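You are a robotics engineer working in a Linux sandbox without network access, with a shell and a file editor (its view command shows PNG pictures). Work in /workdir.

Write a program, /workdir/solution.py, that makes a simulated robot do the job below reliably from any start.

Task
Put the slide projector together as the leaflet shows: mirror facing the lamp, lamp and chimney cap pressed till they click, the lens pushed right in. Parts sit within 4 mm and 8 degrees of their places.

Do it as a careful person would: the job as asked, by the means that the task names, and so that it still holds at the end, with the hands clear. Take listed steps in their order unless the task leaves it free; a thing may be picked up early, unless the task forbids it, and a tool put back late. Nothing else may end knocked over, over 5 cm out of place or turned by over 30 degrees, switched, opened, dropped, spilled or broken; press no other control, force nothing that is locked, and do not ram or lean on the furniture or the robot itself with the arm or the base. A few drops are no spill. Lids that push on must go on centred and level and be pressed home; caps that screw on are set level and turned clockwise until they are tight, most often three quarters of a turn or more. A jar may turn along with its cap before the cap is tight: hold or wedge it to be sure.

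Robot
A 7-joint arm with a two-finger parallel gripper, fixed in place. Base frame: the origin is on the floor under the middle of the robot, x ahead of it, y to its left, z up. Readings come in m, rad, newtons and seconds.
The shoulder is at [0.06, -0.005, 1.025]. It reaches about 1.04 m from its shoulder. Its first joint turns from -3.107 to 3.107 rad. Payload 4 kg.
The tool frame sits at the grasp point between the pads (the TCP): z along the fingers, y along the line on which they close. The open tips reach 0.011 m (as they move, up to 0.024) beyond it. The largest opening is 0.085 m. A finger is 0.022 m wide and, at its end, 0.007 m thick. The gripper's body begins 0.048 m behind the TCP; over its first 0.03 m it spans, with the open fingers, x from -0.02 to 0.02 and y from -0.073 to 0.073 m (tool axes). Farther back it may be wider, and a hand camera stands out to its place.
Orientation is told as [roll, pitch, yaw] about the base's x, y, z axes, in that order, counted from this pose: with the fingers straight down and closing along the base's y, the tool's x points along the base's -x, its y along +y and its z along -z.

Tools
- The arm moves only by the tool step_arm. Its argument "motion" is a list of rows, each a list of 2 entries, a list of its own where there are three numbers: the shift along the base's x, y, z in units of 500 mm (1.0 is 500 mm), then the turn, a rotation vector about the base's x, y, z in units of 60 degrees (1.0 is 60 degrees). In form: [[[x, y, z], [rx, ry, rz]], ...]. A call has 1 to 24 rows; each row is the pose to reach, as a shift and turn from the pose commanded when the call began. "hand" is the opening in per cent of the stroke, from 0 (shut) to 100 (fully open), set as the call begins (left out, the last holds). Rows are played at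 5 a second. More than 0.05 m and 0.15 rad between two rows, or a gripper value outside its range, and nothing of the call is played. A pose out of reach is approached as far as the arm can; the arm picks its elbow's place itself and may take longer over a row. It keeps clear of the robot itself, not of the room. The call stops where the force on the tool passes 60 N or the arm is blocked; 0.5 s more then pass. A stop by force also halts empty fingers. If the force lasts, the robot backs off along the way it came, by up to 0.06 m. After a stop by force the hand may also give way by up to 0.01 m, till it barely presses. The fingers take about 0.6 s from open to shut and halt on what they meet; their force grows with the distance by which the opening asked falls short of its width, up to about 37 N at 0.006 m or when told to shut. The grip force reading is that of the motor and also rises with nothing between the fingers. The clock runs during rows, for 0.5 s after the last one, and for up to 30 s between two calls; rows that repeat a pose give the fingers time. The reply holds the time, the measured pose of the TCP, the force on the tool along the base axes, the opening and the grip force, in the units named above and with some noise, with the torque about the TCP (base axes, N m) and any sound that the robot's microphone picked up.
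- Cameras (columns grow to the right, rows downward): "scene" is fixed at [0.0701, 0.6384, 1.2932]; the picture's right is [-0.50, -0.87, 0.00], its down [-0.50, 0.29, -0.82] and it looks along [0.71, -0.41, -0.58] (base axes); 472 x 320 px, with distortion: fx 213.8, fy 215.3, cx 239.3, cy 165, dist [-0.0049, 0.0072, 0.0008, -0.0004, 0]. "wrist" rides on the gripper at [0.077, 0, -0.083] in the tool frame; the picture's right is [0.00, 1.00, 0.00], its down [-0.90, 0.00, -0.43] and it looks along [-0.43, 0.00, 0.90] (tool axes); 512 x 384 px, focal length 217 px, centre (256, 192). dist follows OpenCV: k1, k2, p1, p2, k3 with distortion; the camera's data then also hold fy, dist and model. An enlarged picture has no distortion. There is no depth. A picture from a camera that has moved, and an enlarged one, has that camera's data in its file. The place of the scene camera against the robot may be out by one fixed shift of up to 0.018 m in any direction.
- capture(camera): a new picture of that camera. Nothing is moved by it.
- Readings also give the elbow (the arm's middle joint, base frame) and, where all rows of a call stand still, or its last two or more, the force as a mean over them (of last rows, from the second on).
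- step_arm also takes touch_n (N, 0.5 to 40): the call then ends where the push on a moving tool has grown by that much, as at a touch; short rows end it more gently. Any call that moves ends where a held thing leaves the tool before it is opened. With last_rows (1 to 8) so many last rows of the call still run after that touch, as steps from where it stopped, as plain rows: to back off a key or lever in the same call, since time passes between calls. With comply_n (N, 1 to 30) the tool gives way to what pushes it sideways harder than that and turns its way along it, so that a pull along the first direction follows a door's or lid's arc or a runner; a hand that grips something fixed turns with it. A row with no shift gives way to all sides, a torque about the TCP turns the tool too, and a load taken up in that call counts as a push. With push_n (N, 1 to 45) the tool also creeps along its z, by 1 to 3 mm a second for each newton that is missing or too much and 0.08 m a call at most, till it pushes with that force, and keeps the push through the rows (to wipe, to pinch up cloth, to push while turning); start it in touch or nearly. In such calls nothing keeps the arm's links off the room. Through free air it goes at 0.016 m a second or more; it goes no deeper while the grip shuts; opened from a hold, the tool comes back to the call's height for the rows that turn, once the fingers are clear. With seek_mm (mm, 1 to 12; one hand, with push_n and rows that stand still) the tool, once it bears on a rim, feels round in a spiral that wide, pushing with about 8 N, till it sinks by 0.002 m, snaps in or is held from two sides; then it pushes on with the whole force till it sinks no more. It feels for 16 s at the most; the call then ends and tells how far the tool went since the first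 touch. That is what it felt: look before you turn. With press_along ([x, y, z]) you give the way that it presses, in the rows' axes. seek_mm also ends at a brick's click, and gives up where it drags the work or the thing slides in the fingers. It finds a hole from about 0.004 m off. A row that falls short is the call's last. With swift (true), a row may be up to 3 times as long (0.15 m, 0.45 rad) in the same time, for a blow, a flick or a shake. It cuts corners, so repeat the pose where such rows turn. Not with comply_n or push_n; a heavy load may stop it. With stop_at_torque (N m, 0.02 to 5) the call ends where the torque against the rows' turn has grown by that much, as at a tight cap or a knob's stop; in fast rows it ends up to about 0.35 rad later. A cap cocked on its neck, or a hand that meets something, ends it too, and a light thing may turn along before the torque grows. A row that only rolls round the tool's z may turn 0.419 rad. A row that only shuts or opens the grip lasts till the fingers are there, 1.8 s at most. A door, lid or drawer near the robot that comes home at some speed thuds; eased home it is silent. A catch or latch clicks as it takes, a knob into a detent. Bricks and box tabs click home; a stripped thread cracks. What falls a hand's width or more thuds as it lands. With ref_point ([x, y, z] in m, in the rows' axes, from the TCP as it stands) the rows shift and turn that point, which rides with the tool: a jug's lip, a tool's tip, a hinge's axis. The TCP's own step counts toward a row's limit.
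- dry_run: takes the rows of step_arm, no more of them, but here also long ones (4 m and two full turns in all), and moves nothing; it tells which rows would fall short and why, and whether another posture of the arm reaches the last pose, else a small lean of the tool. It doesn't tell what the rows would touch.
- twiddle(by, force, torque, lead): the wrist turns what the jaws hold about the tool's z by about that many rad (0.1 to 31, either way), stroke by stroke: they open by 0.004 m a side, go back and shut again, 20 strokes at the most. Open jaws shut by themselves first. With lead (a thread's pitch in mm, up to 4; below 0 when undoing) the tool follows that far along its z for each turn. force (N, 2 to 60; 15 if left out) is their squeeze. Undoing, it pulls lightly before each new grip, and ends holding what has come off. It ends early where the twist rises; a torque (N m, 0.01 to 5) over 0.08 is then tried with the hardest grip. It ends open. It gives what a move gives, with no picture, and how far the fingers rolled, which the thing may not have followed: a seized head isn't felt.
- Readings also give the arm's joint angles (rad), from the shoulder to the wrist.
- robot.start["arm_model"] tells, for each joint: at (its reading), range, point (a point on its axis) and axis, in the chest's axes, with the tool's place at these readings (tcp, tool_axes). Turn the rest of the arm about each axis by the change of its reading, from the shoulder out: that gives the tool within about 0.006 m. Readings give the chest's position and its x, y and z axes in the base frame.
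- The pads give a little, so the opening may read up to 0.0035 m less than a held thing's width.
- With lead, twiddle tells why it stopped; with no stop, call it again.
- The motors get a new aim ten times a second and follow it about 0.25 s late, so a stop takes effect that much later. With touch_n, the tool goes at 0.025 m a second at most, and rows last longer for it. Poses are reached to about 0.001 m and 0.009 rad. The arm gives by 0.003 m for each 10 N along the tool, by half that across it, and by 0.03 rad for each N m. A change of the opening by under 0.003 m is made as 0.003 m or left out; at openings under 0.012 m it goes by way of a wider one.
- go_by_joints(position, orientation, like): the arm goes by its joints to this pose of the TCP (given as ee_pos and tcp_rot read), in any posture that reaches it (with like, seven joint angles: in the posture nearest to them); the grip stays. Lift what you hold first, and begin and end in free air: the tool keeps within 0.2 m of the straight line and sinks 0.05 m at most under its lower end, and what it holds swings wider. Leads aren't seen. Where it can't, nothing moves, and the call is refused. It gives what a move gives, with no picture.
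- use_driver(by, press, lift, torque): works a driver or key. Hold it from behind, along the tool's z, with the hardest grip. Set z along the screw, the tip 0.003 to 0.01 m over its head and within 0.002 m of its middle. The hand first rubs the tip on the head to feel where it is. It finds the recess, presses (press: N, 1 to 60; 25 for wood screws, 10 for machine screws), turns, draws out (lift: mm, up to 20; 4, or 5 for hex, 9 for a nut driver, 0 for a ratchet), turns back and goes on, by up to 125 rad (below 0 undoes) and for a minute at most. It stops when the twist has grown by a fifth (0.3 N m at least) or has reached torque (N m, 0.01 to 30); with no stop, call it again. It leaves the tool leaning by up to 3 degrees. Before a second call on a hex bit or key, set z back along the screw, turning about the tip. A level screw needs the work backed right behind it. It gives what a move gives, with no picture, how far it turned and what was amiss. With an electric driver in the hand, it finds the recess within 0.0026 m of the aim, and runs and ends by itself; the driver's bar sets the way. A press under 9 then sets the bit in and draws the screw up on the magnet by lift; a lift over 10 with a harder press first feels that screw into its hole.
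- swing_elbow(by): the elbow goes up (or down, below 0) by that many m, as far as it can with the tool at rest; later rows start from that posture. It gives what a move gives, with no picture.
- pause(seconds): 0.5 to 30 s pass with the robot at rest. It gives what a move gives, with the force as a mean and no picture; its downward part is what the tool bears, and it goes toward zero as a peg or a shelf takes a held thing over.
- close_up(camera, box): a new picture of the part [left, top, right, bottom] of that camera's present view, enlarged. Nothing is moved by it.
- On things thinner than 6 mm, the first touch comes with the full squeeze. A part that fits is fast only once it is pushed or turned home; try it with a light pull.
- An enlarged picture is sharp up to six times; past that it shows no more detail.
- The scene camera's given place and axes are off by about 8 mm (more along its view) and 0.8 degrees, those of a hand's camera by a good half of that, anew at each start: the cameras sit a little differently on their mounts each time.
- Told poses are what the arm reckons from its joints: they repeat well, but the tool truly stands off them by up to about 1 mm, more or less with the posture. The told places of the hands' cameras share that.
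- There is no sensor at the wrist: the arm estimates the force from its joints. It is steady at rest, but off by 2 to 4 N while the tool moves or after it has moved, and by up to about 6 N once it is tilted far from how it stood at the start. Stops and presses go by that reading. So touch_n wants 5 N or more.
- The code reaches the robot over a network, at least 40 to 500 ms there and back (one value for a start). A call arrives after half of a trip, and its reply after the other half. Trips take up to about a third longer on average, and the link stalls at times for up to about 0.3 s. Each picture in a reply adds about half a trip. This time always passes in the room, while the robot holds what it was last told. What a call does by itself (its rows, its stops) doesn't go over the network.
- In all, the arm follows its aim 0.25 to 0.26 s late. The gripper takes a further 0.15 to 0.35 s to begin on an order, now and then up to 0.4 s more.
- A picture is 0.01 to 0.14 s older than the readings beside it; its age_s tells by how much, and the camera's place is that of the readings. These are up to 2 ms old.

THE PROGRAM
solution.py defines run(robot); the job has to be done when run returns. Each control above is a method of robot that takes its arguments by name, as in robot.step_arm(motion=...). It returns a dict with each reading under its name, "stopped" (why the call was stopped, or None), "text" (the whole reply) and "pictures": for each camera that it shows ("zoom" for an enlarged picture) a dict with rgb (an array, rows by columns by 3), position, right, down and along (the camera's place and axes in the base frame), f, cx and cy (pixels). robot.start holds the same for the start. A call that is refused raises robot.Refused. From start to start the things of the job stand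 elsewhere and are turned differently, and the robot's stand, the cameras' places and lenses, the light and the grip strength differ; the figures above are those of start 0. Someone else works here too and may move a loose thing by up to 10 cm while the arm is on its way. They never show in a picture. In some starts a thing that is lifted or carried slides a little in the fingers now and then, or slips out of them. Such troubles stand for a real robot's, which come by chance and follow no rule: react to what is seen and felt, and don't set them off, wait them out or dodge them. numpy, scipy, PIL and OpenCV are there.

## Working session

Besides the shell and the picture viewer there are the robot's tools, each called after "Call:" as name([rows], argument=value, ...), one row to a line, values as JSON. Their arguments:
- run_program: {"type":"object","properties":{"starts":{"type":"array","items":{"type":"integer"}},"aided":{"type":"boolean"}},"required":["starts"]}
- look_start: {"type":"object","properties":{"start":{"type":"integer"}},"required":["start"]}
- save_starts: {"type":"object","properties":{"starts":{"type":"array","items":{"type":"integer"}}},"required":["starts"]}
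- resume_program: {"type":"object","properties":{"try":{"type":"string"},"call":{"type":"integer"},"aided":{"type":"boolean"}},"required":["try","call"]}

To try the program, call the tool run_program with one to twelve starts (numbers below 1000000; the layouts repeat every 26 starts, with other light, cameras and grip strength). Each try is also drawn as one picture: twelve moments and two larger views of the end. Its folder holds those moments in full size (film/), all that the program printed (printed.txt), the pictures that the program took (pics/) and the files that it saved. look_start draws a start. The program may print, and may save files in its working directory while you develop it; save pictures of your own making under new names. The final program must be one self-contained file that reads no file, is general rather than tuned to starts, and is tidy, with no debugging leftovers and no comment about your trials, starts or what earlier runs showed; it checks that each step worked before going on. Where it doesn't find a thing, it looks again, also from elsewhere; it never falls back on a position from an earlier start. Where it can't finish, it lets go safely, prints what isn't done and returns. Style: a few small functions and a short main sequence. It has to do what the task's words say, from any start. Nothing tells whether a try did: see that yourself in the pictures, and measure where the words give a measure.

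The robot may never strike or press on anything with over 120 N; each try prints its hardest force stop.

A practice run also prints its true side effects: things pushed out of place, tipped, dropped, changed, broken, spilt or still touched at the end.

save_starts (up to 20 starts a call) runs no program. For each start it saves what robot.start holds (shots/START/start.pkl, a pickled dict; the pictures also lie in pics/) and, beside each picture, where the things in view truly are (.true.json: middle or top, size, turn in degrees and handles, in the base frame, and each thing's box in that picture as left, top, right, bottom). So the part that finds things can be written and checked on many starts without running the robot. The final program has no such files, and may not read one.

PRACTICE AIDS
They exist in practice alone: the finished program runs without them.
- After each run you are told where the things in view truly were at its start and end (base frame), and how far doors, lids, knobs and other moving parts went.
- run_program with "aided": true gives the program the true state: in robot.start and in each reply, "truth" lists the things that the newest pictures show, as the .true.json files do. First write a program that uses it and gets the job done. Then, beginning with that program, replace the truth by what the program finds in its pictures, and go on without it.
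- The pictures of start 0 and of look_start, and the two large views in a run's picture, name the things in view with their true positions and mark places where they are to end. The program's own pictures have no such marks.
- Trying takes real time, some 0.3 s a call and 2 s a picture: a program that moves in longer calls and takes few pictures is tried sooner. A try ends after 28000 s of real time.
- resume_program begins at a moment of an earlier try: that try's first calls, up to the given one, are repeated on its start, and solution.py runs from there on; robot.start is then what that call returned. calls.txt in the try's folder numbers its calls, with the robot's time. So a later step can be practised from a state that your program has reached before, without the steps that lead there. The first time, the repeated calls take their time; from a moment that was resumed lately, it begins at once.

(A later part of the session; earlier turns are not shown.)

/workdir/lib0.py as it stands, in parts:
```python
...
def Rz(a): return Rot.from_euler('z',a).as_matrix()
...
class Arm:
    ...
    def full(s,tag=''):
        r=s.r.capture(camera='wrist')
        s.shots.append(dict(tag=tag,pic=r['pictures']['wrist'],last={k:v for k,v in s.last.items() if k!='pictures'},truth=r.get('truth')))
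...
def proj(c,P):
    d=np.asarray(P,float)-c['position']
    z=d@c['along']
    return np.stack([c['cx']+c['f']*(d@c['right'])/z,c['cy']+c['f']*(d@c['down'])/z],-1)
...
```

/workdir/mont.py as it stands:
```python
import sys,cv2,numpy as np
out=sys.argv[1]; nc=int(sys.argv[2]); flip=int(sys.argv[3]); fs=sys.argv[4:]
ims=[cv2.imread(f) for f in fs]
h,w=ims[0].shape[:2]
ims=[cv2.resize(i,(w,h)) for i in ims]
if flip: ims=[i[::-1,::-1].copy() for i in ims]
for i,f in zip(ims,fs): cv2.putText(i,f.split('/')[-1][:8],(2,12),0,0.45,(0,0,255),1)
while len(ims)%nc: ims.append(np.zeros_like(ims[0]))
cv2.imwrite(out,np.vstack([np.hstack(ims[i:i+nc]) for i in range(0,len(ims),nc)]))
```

View /workdir/m1.png

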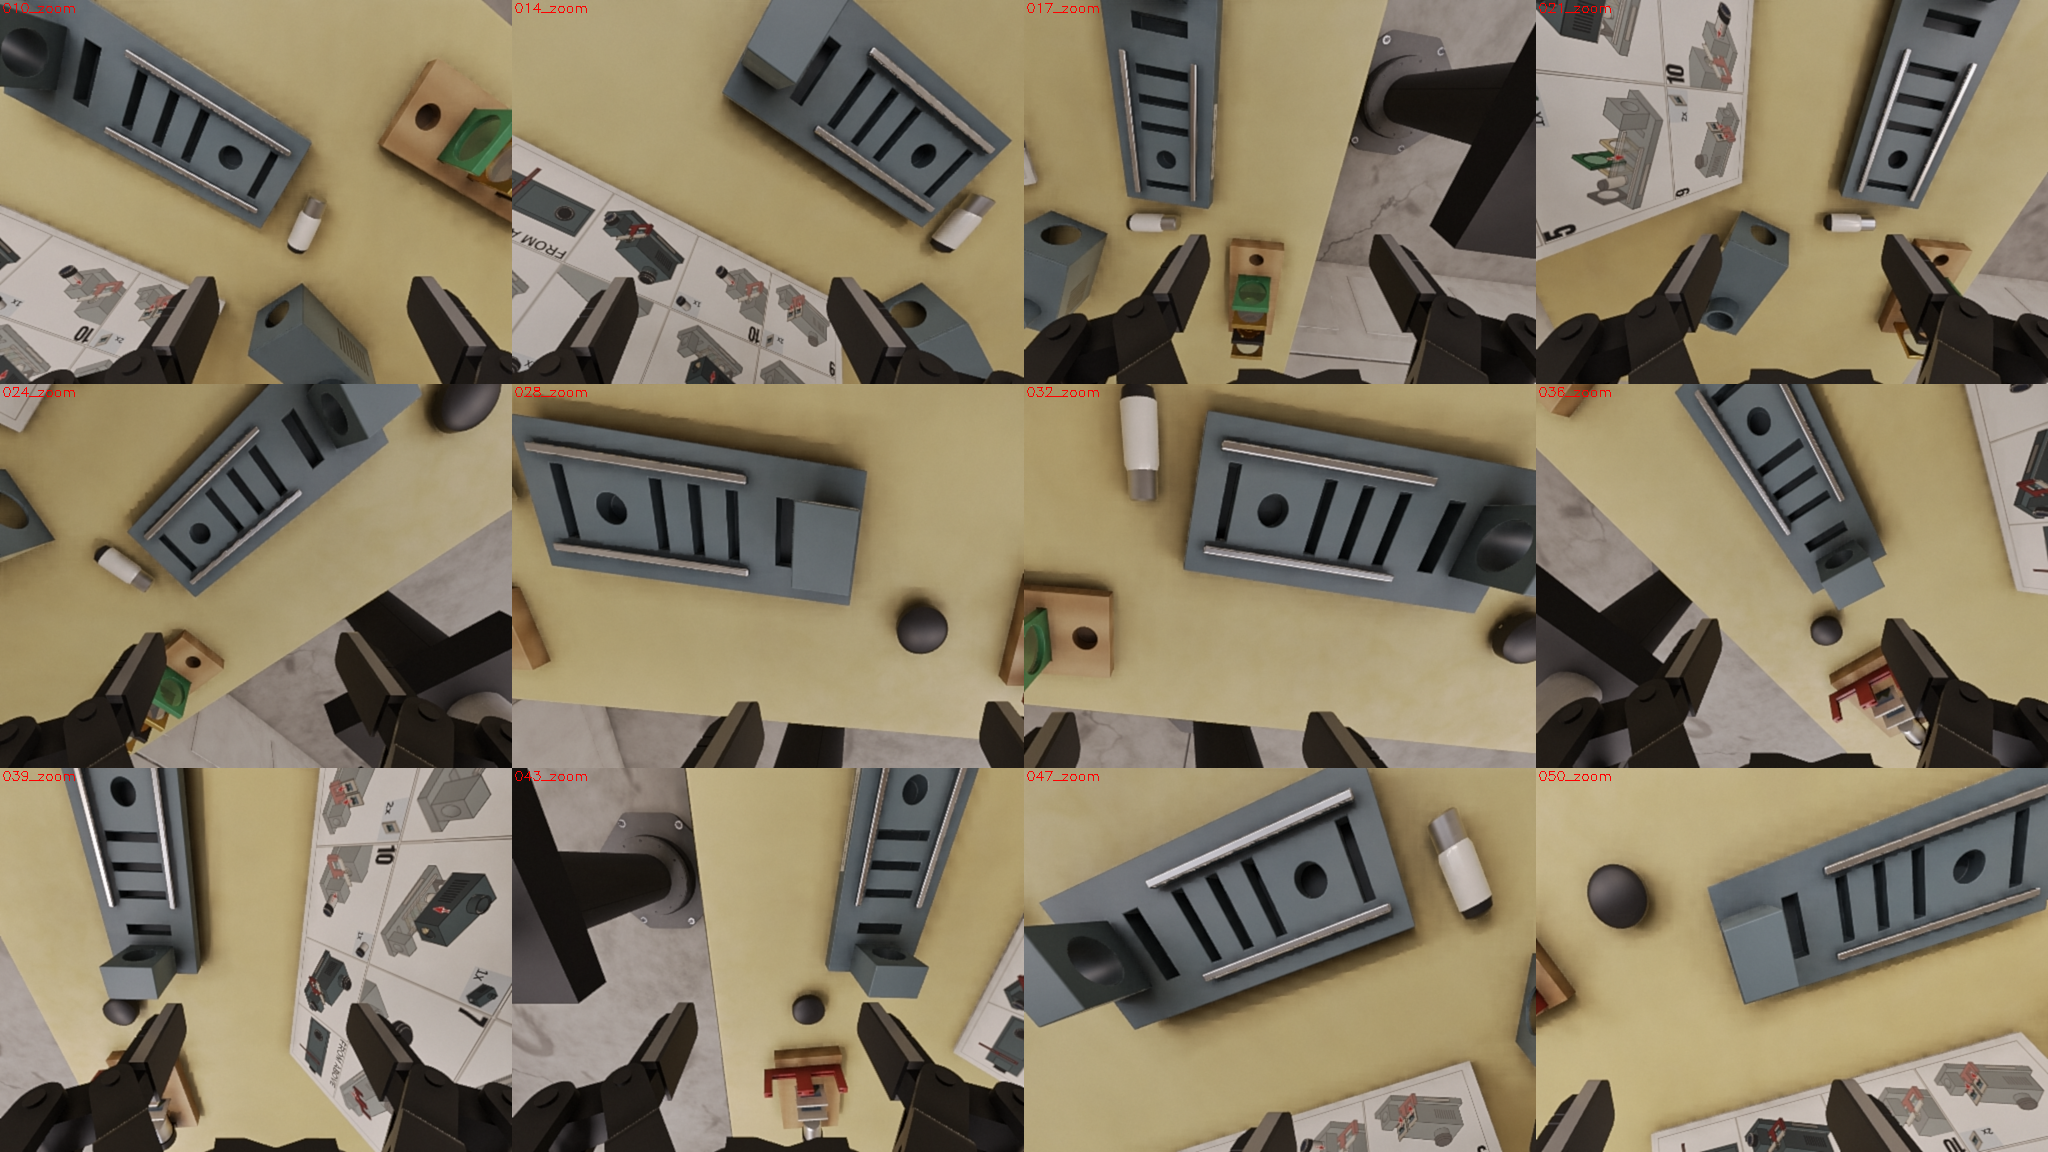

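View /workdir/m2.png

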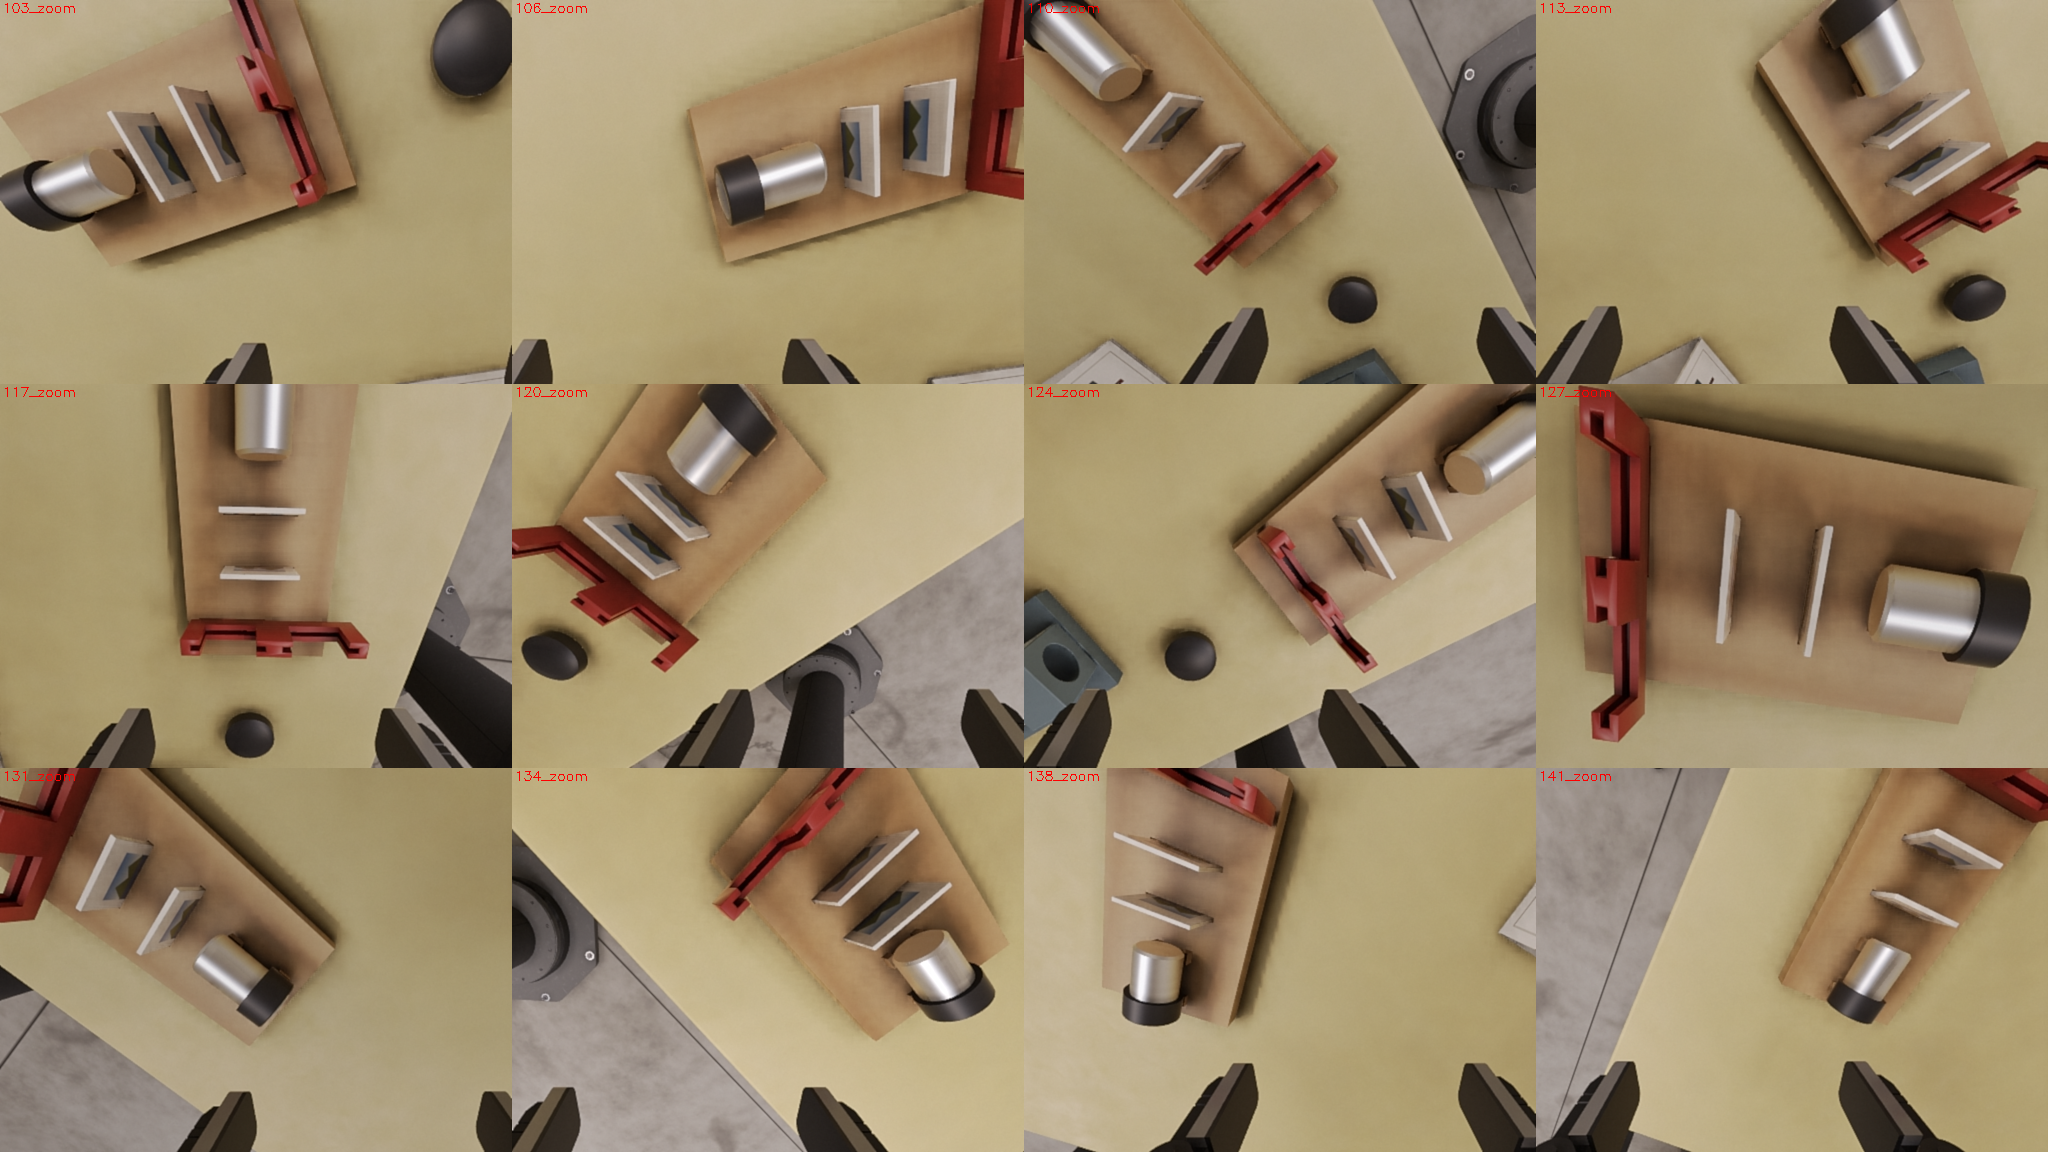

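```bash
cd /workdir; cat > ortho.py <<'E'
import pickle,cv2,numpy as np
from lib0 import *
def ortho(pic,O,ex,ey,xr,yr,res=4,grid=10):
    xs=np.arange(xr[0],xr[1],1/res); ys=np.arange(yr[1],yr[0],-1/res)
    X,Y=np.meshgrid(xs,ys)
    P=np.array(O)+(X[...,None]*ex+Y[...,None]*ey)/1000
    uv=proj(pic,P).astype(np.float32)-0.5
    im=cv2.remap(pic['rgb'][...,::-1].copy(),uv[...,0],uv[...,1],cv2.INTER_CUBIC)
    im=(255*(im/255.)**0.75).astype(np.uint8)
    for x in range(int(np.ceil(xr[0]/grid))*grid,xr[1],grid):
        u=int((x-xr[0])*res); cv2.putText(im,str(x),(u-8,12),0,0.35,(0,0,255),1)
        for y in range(int(np.ceil(yr[0]/grid))*grid,yr[1],grid):
            v=int((yr[1]-y)*res); cv2.circle(im,(u,v),1,(0,0,255),-1)
            if u<grid*res: cv2.putText(im,str(y),(2,v+3),0,0.35,(0,0,255),1)
    return im
if __name__=='__main__':
    S=pickle.load(open('runs/008_start13/shots.pkl','rb'))
    print([s['tag'] for s in S][::12])
    R=Rz(np.radians(-92))
    ims=[ortho(S[i]['pic'],[0.585,0.061,0.764],R[:,0],R[:,1],(-140,140),(-62,62),res=5) for i in (7,12)]
    cv2.imwrite('m1.png',np.vstack(ims))
E
python ortho.py;  d=runs/008_start13/pics; (ls $d/*zoom.png | sed -n '14p;18p;19p;21p;38p;42p;43p;47p;54p;55p;62p;64p;66p;67p;69p;72p')| xargs python mont.py m2.png 4 0
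```

```text
['all', 'projector base', 'optics block', 'slide block', 'projector lamp', 'chimney cap', 'lamp hood']
```

View /workdir/m1.png

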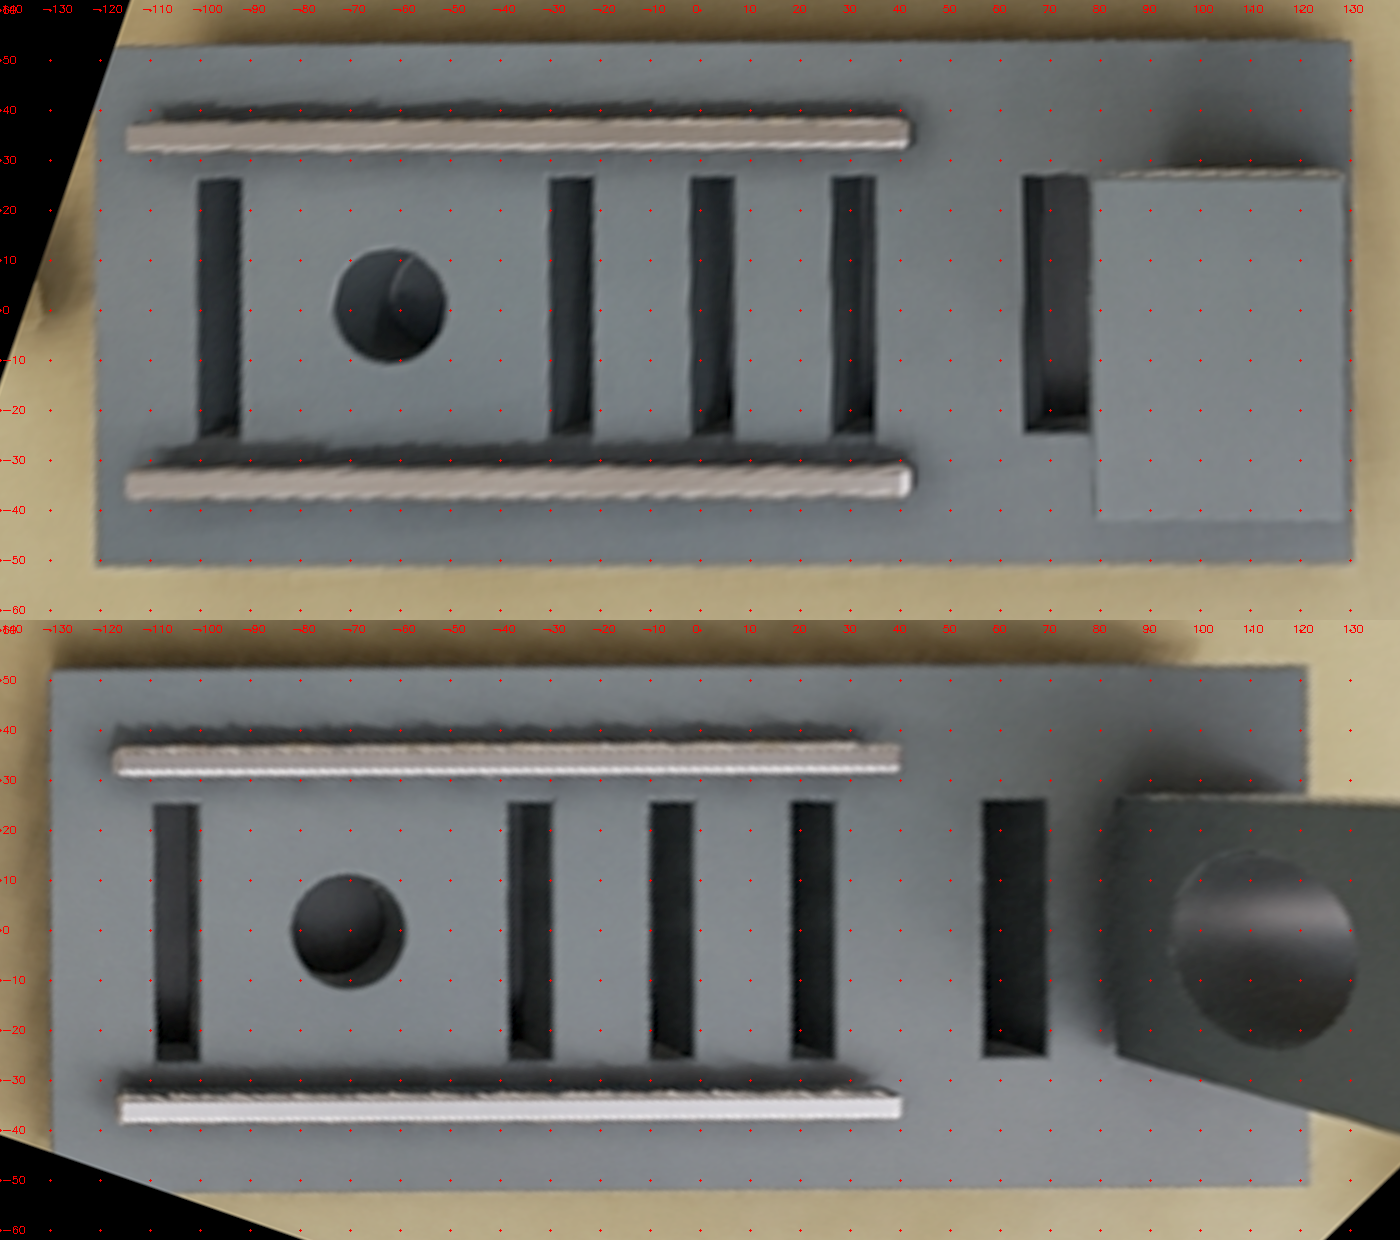

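View /workdir/m2.png

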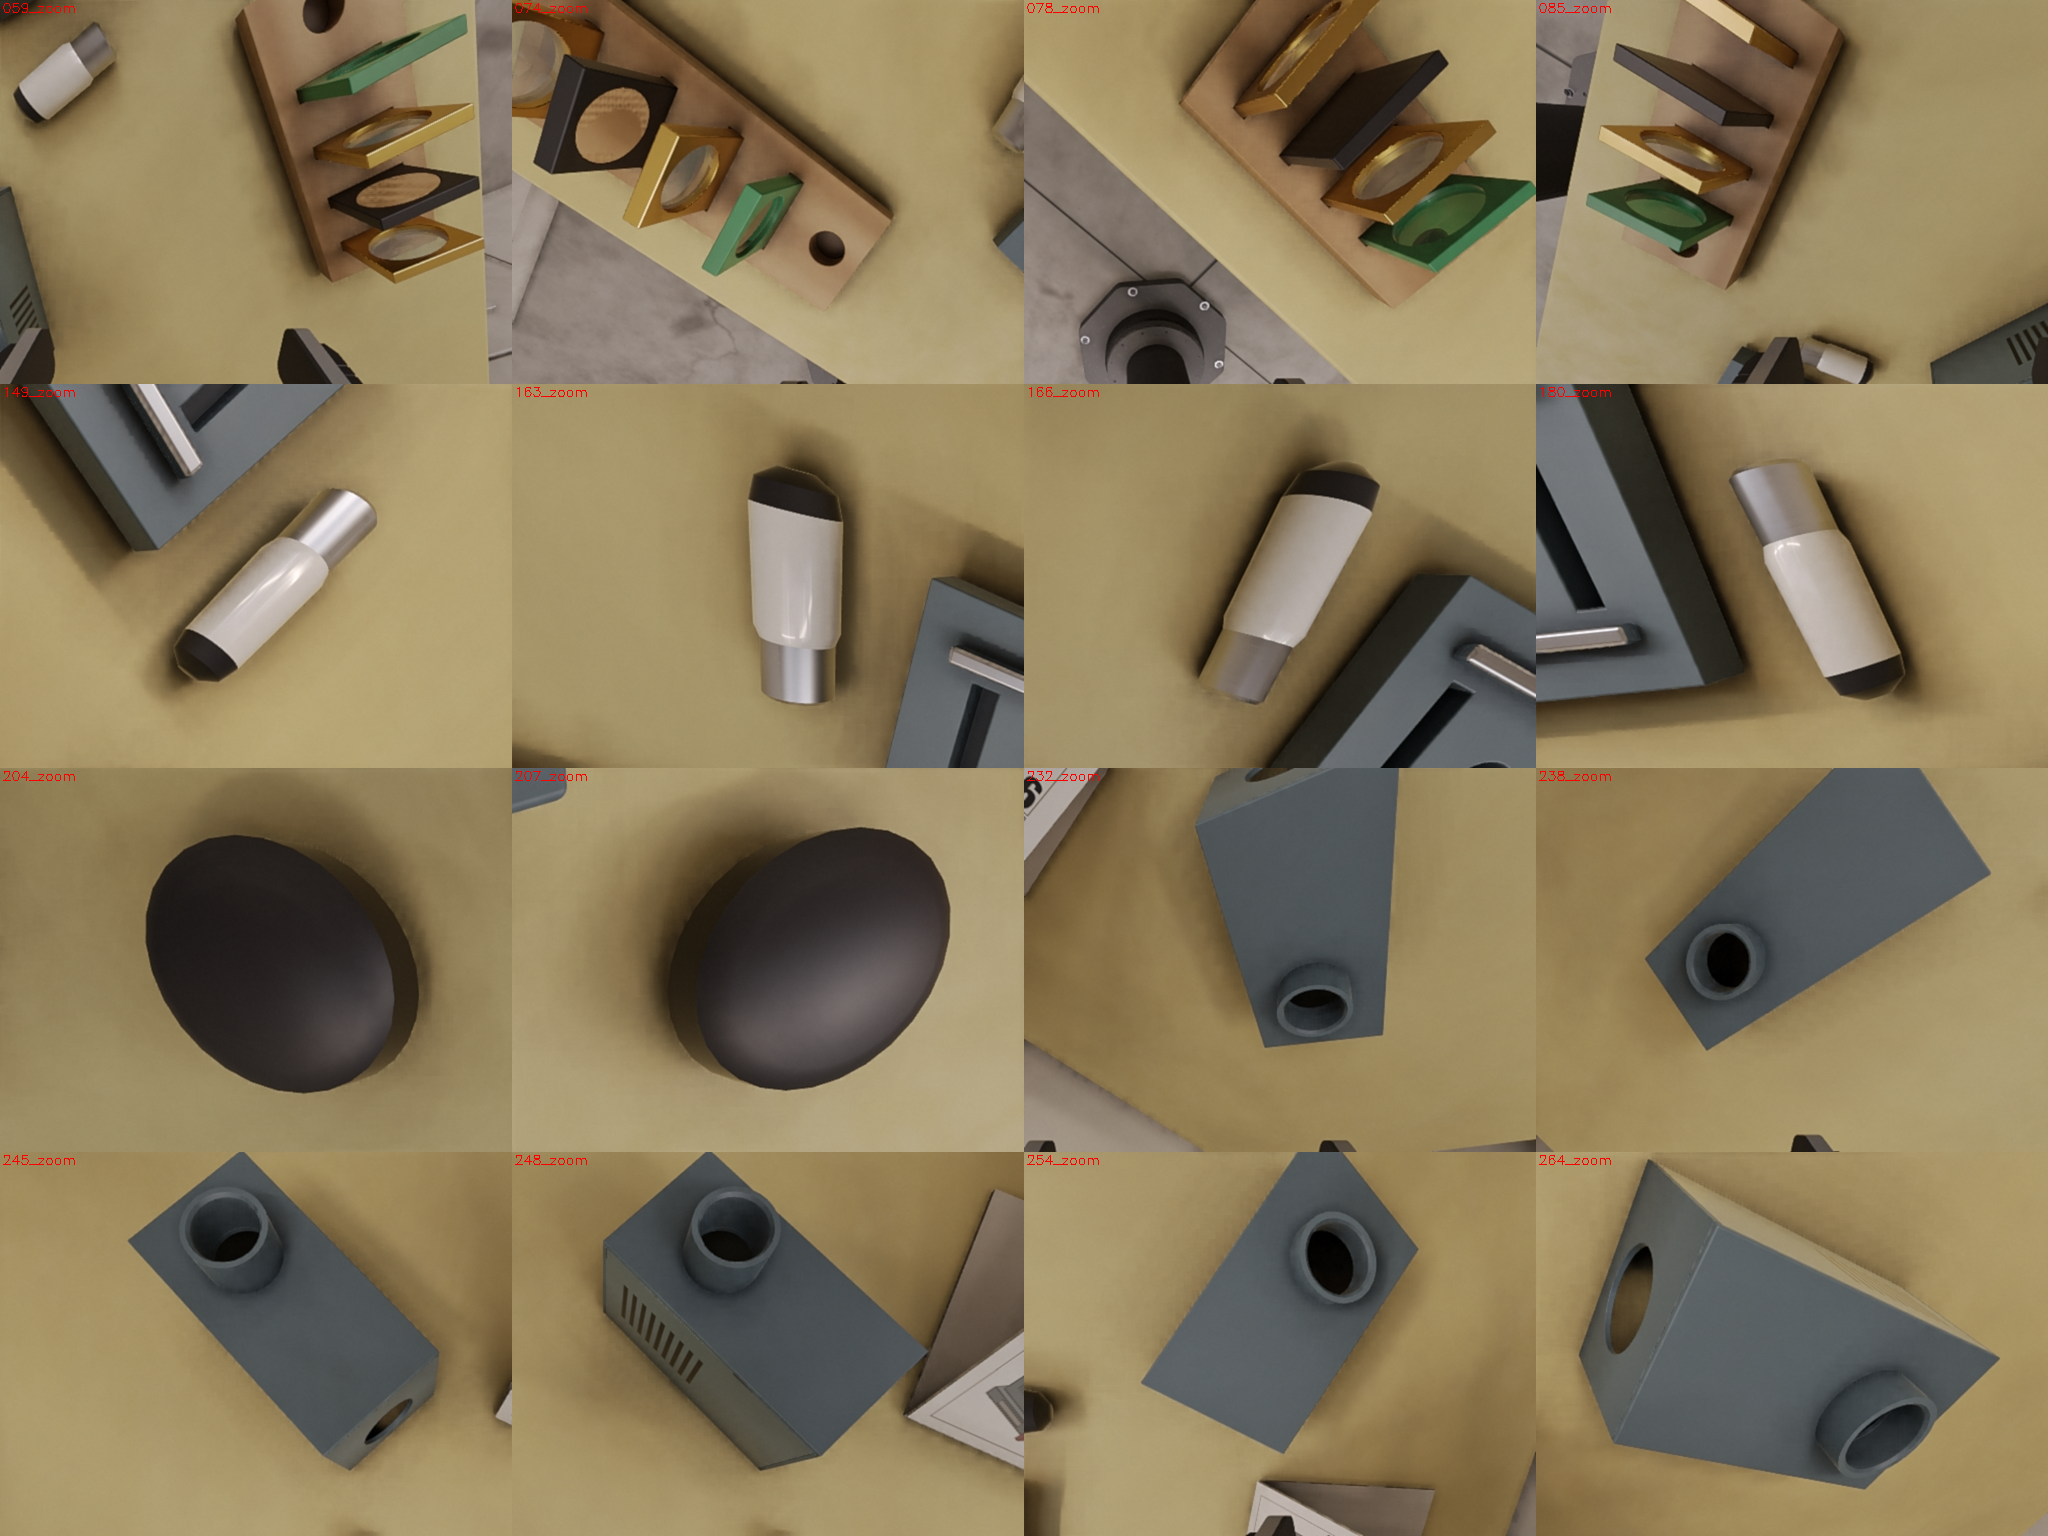

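```bash
cd /workdir; cat > vis0.py <<'E'
import numpy as np, cv2
from scipy.spatial.transform import Rotation
from scipy.ndimage import map_coordinates
MM=1e-3
def pose(p=(0,0,0),rot=(0,0,0)):
    T=np.eye(4); T[:3,3]=p; T[:3,:3]=Rotation.from_rotvec(rot).as_matrix() if np.ndim(rot)==1 else rot
    return T
def apply(T,P): return P@T[:3,:3].T+T[:3,3]
inv=np.linalg.inv
def nudge(T,d): return pose(T[:3,3]+d[:3],Rotation.from_rotvec(d[3:]).as_matrix()@T[:3,:3])
class Shape:
    def __init__(s): s.solids=[]; s.rows=[]; s.tags=[]
    def add(s,P,T,n1,n2,kind):
        P=np.atleast_2d(P)*MM
        s.rows.append(np.column_stack([P]+[np.broadcast_to(v,P.shape) for v in (T,n1,n2)]+[np.full(len(P),kind)])); s.tags+= [len(s.rows)]*len(P)
    def line(s,a,b,n1,n2,kind):
        a,b=np.array(a,float),np.array(b,float); L=np.linalg.norm(b-a); n=max(2,int(L/2.53))
        t=np.linspace(0.8,L-0.8,n)[:,None]/L
        s.add(a+t*(b-a),(b-a)/L,n1,n2,kind)
    def box(s,x,y,z,colour=None):
        lim=np.array([x,y,z],float); E=np.eye(3)
        s.solids.append(np.column_stack([np.vstack([E,-E]),np.r_[-lim[:,1],lim[:,0]]*MM]))
        for k in range(3):
            i,j=(k+1)%3,(k+2)%3
            for a in (0,1):
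                for b in (0,1):
                    c=lim[i,a]*E[i]+lim[j,b]*E[j]
                    s.line(c+lim[k,0]*E[k],c+lim[k,1]*E[k],(2*a-1)*E[i],(2*b-1)*E[j],0)
        return s
    def slot(s,x,y,z):
        c=[(x[0],y[0],z),(x[1],y[0],z),(x[1],y[1],z),(x[0],y[1],z)]
        for i in range(4): s.line(c[i],c[i-1],(0,0,1),(0,0,1),1)
        return s
    def ring(s,c,r,n):
        n=np.array(n,float); u=np.roll(n,1); v=np.cross(n,u); a=np.linspace(0,2*np.pi,48,endpoint=False)[:,None]
        s.add(c+r*(np.cos(a)*u+np.sin(a)*v),np.cos(a)*v-np.sin(a)*u,n,n,1); return s
    def lathe(s,prof,colour=None,x=0):
        prof=np.array(prof,float); Z=np.array([0,0,1.]); c=np.array([x,0,0.])
        def rad(n,ph=0): a=(np.arange(n)+ph)*2*np.pi/n; return np.column_stack([np.cos(a),np.sin(a),0*a])
        d=np.diff(prof,axis=0); nrm=np.vstack([[0,-1],d[:,::-1]*[1,-1]/np.linalg.norm(d,axis=1)[:,None],[0,1]])
        U=rad(48)
        for (r,z),a,b in zip(prof,nrm,nrm[1:]): s.add(c+r*U+z*Z,np.cross(Z,U),a[0]*U+a[1]*Z,b[0]*U+b[1]*Z,1)
        planes=[[0,0,-1,prof[0,1]*MM],[0,0,1,-prof[-1,1]*MM]]
        for p,q,n in zip(prof,prof[1:],nrm[1:]):
            L=np.linalg.norm(q-p); m=max(1,int(L/2.03))
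            for t in (np.arange(m)+.5)/m:
                r,z=p+t*(q-p)
                s.add(c+r*U+z*Z,((q-p)[0]*U+(q-p)[1]*Z)/L,n[0]*rad(48,-.5)+n[1]*Z,n[0]*rad(48,.5)+n[1]*Z,2)
            N=n[0]*rad(12)+n[1]*Z
            planes+=list(np.column_stack([N,-np.sum(N*(c+0.966*p[0]*rad(12)+p[1]*Z),1)*MM]))
        s.solids.append(np.array(planes)); return s
    def depth(s,P):
        return np.min([(P@S[:,:3].T+S[:,3]).max(1) for S in s.solids],0)
    def done(s):
        E=np.vstack(s.rows); P,a,b=E[:,:3],E[:,6:9],E[:,9:12]
        free=np.min([s.depth(P+0.2*MM*d) for d in (a+b,a-b,b-a)],0)>0
        s.keep=free|(E[:,12]>0); s.all=E; s.edges=E[s.keep]; s.tags=np.array(s.tags)[s.keep]; return s
    def hides(s,eye,P):
        hit=np.zeros(len(P),bool)
        for S in s.solids:
            h0=S[:,:3]@eye+S[:,3]+0.1*MM; dh=(P-eye)@S[:,:3].T
            t=-h0/np.where(abs(dh)<1e-12,1e-12,dh)
            hit|=np.where(dh<0,t,0).max(1,initial=0)<np.where(dh>=0,t,1).min(1,initial=1)
        return hit
class View:
    def __init__(s,pic,mount=np.eye(4)):
        s.told=pose(pic['position'],Rotation.from_matrix(np.column_stack([pic['right'],pic['down'],pic['along']])).as_matrix())
        s.T=s.told@mount; s.f=pic['f']; s.c=np.array([pic['cx'],pic['cy']]); s.rgb=pic['rgb']
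        s.soft=cv2.GaussianBlur(s.rgb.astype(np.float32),(0,0),0.8)
    def project(s,P):
        Q=apply(inv(s.T),P); return s.c+s.f*Q[...,:2]/np.maximum(Q[...,2:],0.01)
    def sample(s,uv):
        uv=(uv-0.5).astype(np.float32)
        return np.stack([map_coordinates(s.soft[...,k],[uv[...,1],uv[...,0]],order=1,mode='nearest') for k in range(3)],-1)
def outline(view,shape,T,others=()):
    E=shape.edges; eye=apply(inv(T),view.T[:3,3]); V=eye-E[:,:3]; V/=np.linalg.norm(V,axis=1)[:,None]
    a,b=np.sum(V*E[:,6:9],1),np.sum(V*E[:,9:12],1)
    i=np.flatnonzero(np.where(E[:,12]==2,a*b<0,np.maximum(a,b)>0.15))
    uv=view.project(apply(T,E[i,:3])); i=i[np.all((uv>5)&(uv<np.array(view.rgb.shape[1::-1])-5),1)]
    i=i[~shape.hides(eye,E[i,:3])]
    for o,To in others:
        if len(i): i=i[~o.hides(apply(inv(To),view.T[:3,3]),apply(inv(To)@T,E[i,:3]))]
    return i
def match(view,P,Tn,reach):
    uv=view.project(P); t=view.project(P+1e-4*Tn)-uv; n=t[:,::-1]*[1,-1]/np.linalg.norm(t,axis=1)[:,None]
    steps=np.arange(-np.ceil(reach)-1.5,np.ceil(reach)+2,0.5)
    c=view.sample(uv[:,None]+steps[:,None]*n[:,None])
    g=np.linalg.norm(c[:,2:]-c[:,:-2],axis=2); steps=steps[1:-1]
    peak=(g[:,1:-1]>=g[:,2:])&(g[:,1:-1]>g[:,:-2])
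    sc=peak*np.sqrt(g[:,1:-1])*np.exp(-0.5*(steps[1:-1]/reach)**2*2)
    k=sc.argmax(1)+1; j=np.arange(len(k)); l,m,r=g[j,k-1],g[j,k],g[j,k+1]
    off=steps[k]+0.25*(l-r)/np.minimum(l-2*m+r,-1e-6)
    w=np.clip((m-3)/15,0,1)*(sc.max(1)>0)
    Q=apply(inv(view.T),P)
    G=np.column_stack([n,-np.sum(n*Q[:,:2],1)/Q[:,2]])*view.f/Q[:,2:]
    return np.where(w>0,off,0),w,G@view.T[:3,:3].T
def draw(view,items,sc=2):
    im=cv2.resize(view.rgb[...,::-1],None,fx=sc,fy=sc,interpolation=cv2.INTER_CUBIC); im=(255*(im/255.)**0.75).astype(np.uint8)
    for k,(sh,T) in enumerate(items):
        i=outline(view,sh,T,items[:k]+items[k+1:])
        for u,v in view.project(apply(T,sh.edges[i,:3]))*sc-0.5: cv2.circle(im,(int(u*16),int(v*16)),12,(255,0,255),-1,cv2.LINE_AA,4)
    return im
E
cat > meas.py <<'E'
import pickle,sys
from vis0 import *
def sym(a,c=0): return (c-a/2,c+a/2)
def base(p):
    s=Shape().box(sym(p['L']),sym(p['W']),(2,p['H'])).box((p['s0'],p['s1']),sym(p['sw']),(p['H'],p['sh']))
    for k in (-1,1): s.box((p['r0'],p['r1']),sym(p['rw'],k*p['ry']),(p['H'],p['rh']))
    for k in ('xm','x1','x2','x3'): s.slot(sym(p['slw'],p[k]),sym(p['sll']),p['H'])
    s.slot(sym(p['cw'],p['xc']),sym(p['cl']),p['H']).ring((p['xl'],0,p['H']),p['rl'],(0,0,1))
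    s.ring((p['s0'],0,p['bz']),p['br'],(-1,0,0)).ring((p['s1'],0,p['bz']),p['br2'],(1,0,0))
    return s.done()
def hood(p):
    s=Shape().box(sym(p['L']),sym(p['W']),(0,p['H'])).lathe([(p['R'],p['H']),(p['R'],p['top'])],x=p['x']).ring((p['x'],0,p['top']),p['r'],(0,0,1))
    return s.ring((p['L']/2,0,p['bz']),p['br'],(1,0,0)).done()
def oblock(p):
    return Shape().box(sym(p['L']),sym(p['W']),(0,p['H'])).ring((p['x'],0,p['H']),p['r'],(0,0,1)).done()
def sblock(p): return Shape().box(sym(p['L']),sym(p['W']),(0,p['H'])).done()
def plate(p): 
    s=Shape().box(sym(p['T']),sym(p['W']),(0,p['H'])).ring((p['T']/2,0,p['z']),p['r'],(1,0,0))
    return s.ring((-p['T']/2,0,p['z']),p['r'],(-1,0,0)).done()
def mirror(p): return Shape().box(sym(p['T']),sym(p['W']),(0,p['H'])).ring((p['T']/2,0,p['z']),p['r'],(1,0,0)).done()
def slide(p): return Shape().box(sym(p['T']),sym(p['W']),(0,p['H'])).done()
def carrier(p):
    X=sym(p['T']); L=p['L']/2
    s=Shape().box(X,(-L,L),(p['z0'],p['z1'])).box(X,(-L,-L+p['pw']),(p['z1'],p['H'])).box(X,(L-p['pw'],L),(p['z1'],p['H'])).box(X,sym(p['cw']),(p['z1'],p['H']))
    s.box(X,sym(50,p['ty']),(0,p['z0']))
    g=p['g']/2; U=(0,0,1)
    for k in(-1,1):
        for x in (-g,g):
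            s.line((x,k*p['cw']/2,p['z1']),(x,k*(L-p['pw']),p['z1']),U,U,1)
            s.line((x,k*p['cw']/2,p['H']),(x,k*p['g0'],p['H']),U,U,1)
            s.line((x,k*(L-p['pw']),p['H']),(x,k*p['g1'],p['H']),U,U,1)
        for y in (p['g0'],p['g1']): s.line((-g,k*y,p['H']),(g,k*y,p['H']),U,U,1)
    return s.done()
def lens(p): return Shape().lathe([(p['r0'],0),(p['r'],p['ch']),(p['r'],p['z1'])]).lathe([(p['R'],p['z1']),(p['R'],p['L'])]).done()
def lamp(p): return Shape().lathe([(p['r0'],0),(p['r'],1.5),(p['r'],p['z1'])]).lathe([(p['r']+.3,p['z1']),(p['R'],p['z2']),(p['R'],p['z3']),(p['R']-.1,p['z4']),(p['rt'],p['L'])]).done()
def cap(p): return Shape().lathe([(p['r'],0),(p['r'],p['z1'])]).lathe([(p['R'],p['z1']),(p['R'],p['z2']),(p['rt'],p['L'])]).done()
class Obj:
    def __init__(s,name,fn,p,T,fixed=(),sig=(3,3,.05,.01,.01,2)):
        s.name,s.fn,s.p,s.T,s.T0=name,fn,dict(p),T,T.copy(); s.free=[k for k in p if k not in fixed]; s.p0=dict(p)
        s.sig=np.array(sig)*[MM,MM,MM,.01745,.01745,.01745]
def bundle(views,objs,mount,reaches,freeview=True,freemount=True,geom=True,occl=()):
    dv=[np.zeros(6) for v in views]; fs=0; f0=[v.f for v in views]
    for it,reach in enumerate(reaches):
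        for v,d,f in zip(views,dv,f0): v.T=nudge(v.told@mount,d); v.f=f*(1+fs)
        off=7+6*len(views); ix=[]
        for o in objs: o.sh=o.fn(o.p); ix.append(off); off+=6+len(o.free)
        H=np.zeros((off,off)); b=np.zeros(off); stat={}
        for oi,o in enumerate(objs):
            dP=[]
            for k in o.free:
                q=dict(o.p); q[k]+=1e-4; dP.append((o.fn(q).all[o.sh.keep,:3]-o.sh.edges[:,:3])/1e-4)
            dP=np.array(dP).reshape(len(o.free),len(o.sh.edges),3)
            for vi,v in enumerate(views):
                if o.name not in v.see: continue
                i=outline(v,o.sh,o.T,[(q.sh,q.T) for q in objs if q is not o]+[(g,v.told) for g in occl])
                if len(i)<5: continue
                P=apply(o.T,o.sh.edges[i,:3]); scale=v.f/np.linalg.norm(P.mean(0)-v.T[:3,3])*MM
                rp=max(1.5,reach*scale)
                r,w,G=match(v,P,o.sh.edges[i,3:6]@o.T[:3,:3].T,rp)
                w=w/(1+(r/(0.35*rp))**2)**2/(0.5*rp)**2
                J=np.zeros((len(i),off)); C=-np.hstack([G,np.cross(P-v.T[:3,3],G)])
                J[:,:3]=C[:,:3]@v.T[:3,:3]; J[:,3:6]=C[:,3:]@v.T[:3,:3]
                J[:,6]=-(G@v.T[:3,2])*((P-v.T[:3,3])@v.T[:3,2])
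                J[:,7+6*vi:13+6*vi]=C
                J[:,ix[oi]:ix[oi]+6]=np.hstack([G,np.cross(P-o.T[:3,3],G)])
                J[:,ix[oi]+6:ix[oi]+6+len(o.free)]=np.einsum('knc,nc->nk',dP[:,i],G@o.T[:3,:3])
                H+=J.T@(J*w[:,None]); b+=J.T@(w*r); stat.setdefault(o.name,[]).append(np.abs(r/scale)[w>0])
        def prior(sl,sig,cur): 
            ii=np.arange(off)[sl]; H[ii,ii]+=1/np.array(sig)**2; b[ii]-=cur/np.array(sig)**2
        late=it>=4
        prior(slice(0,6),[5e-3]*3+[.01]*3 if freemount else [1e-7]*6,np.zeros(6)); prior(slice(6,7),[.003 if late and freemount else 1e-7],fs)
        for vi in range(len(views)): prior(slice(7+6*vi,13+6*vi),np.array([3e-4]*3+[5e-4]*3)*(1 if late and freeview else 1e-3),dv[vi])
        for oi,o in enumerate(objs):
            prior(slice(ix[oi],ix[oi]+6),o.sig,np.r_[o.T[:3,3]-o.T0[:3,3],Rotation.from_matrix(o.T[:3,:3]@o.T0[:3,:3].T).as_rotvec()])
            prior(slice(ix[oi]+6,ix[oi]+6+len(o.free)),[2. if geom and it>=2 else 1e-4]*len(o.free),np.array([o.p[k]-o.p0[k] for k in o.free]))
        x=np.linalg.solve(H,b); mount=mount@pose(x[:3],x[3:6]); fs+=x[6]
        for vi in range(len(views)): dv[vi]+=x[7+6*vi:13+6*vi]
        for oi,o in enumerate(objs):
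            o.T=nudge(o.T,x[ix[oi]:ix[oi]+6])
            for k,d in zip(o.free,x[ix[oi]+6:]): o.p[k]+=d
    np.set_printoptions(precision=2,suppress=True,linewidth=160)
    print('mount',mount[:3,3]*1e3,np.degrees(Rotation.from_matrix(mount[:3,:3]).as_rotvec()),'f',fs,'view rms',np.std(dv,0)*1e3)
    for o in objs:
        o.sh=o.fn(o.p)
        print(o.name,o.T[:3,3]*1e3,Rotation.from_matrix(o.T[:3,:3]).as_euler('xyz',degrees=True),'med',np.median(np.concatenate(stat[o.name])).round(2),{k:round(float(v),2) for k,v in o.p.items()})
    for v,d,f in zip(views,dv,f0): v.T=nudge(v.told@mount,d); v.f=f*(1+fs)
    return mount
def on(x,y,yaw,z=0.74): return pose((x,y,z),(0,0,np.radians(yaw)))
def sheet(name,views,objs,nc=2):
    ims=[draw(v,[(o.sh,o.T) for o in objs]) for v in views]
    cv2.imwrite(name,np.vstack([np.hstack(ims[i:i+nc]) for i in range(0,len(ims),nc)]))
PB=dict(L=250,W=104,H=24,s0=87,s1=123,sw=52,sh=84,r0=-113,r1=40,rw=5,ry=34.5,rh=29,xm=-104,x1=-30,x2=-2,x3=26,slw=9,sll=51,cw=13,xc=67,cl=51,xl=-66,rl=11.3,bz=56,br=17,br2=17)
if __name__=='__main__':
    S=pickle.load(open('runs/008_start13/shots.pkl','rb'))
    V=[View(s['pic']) for s in S]
    for v in V: v.see=['base']
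    B=Obj('base',base,PB,on(.585,.061,-92),sig=(3,3,1,.2,.2,2))
    m=bundle(V[2:14],[B],np.eye(4),[8,6,4,3,2,2,1.5,1,1,.7,.7,.7])
    pickle.dump(m,open('mount13.pkl','wb'))
    sheet('m1.png',[V[i] for i in (2,7,10,12)],[B])
E
time python meas.py
```

```text
mount [-2.34  1.56 -0.35] [ 0.15 -0.11 -0.11] f -0.00036461273567073787 view rms [0.66 0.42 0.15 0.31 0.47 0.23]
base [585.32  61.2  739.99] [  0.06  -0.04 -91.72] med 0.29 {'L': 252.84, 'W': 105.78, 'H': 22.45, 's0': 88.03, 's1': 126.17, 'sw': 52.26, 'sh': 83.76, 'r0': -112.91, 'r1': 40.66, 'rw': 5.65, 'ry': 34.28, 'rh': 28.82, 'xm': -101.1, 'x1': -29.64, 'x2': -1.03, 'x3': 27.59, 'slw': 9.07, 'sll': 51.75, 'cw': 13.3, 'xc': 68.4, 'cl': 52.15, 'xl': -66.44, 'rl': 11.49, 'bz': 53.53, 'br': 16.92, 'br2': 17.0}
real	0m2.813s
user	0m4.371s
sys	0m0.323s
```

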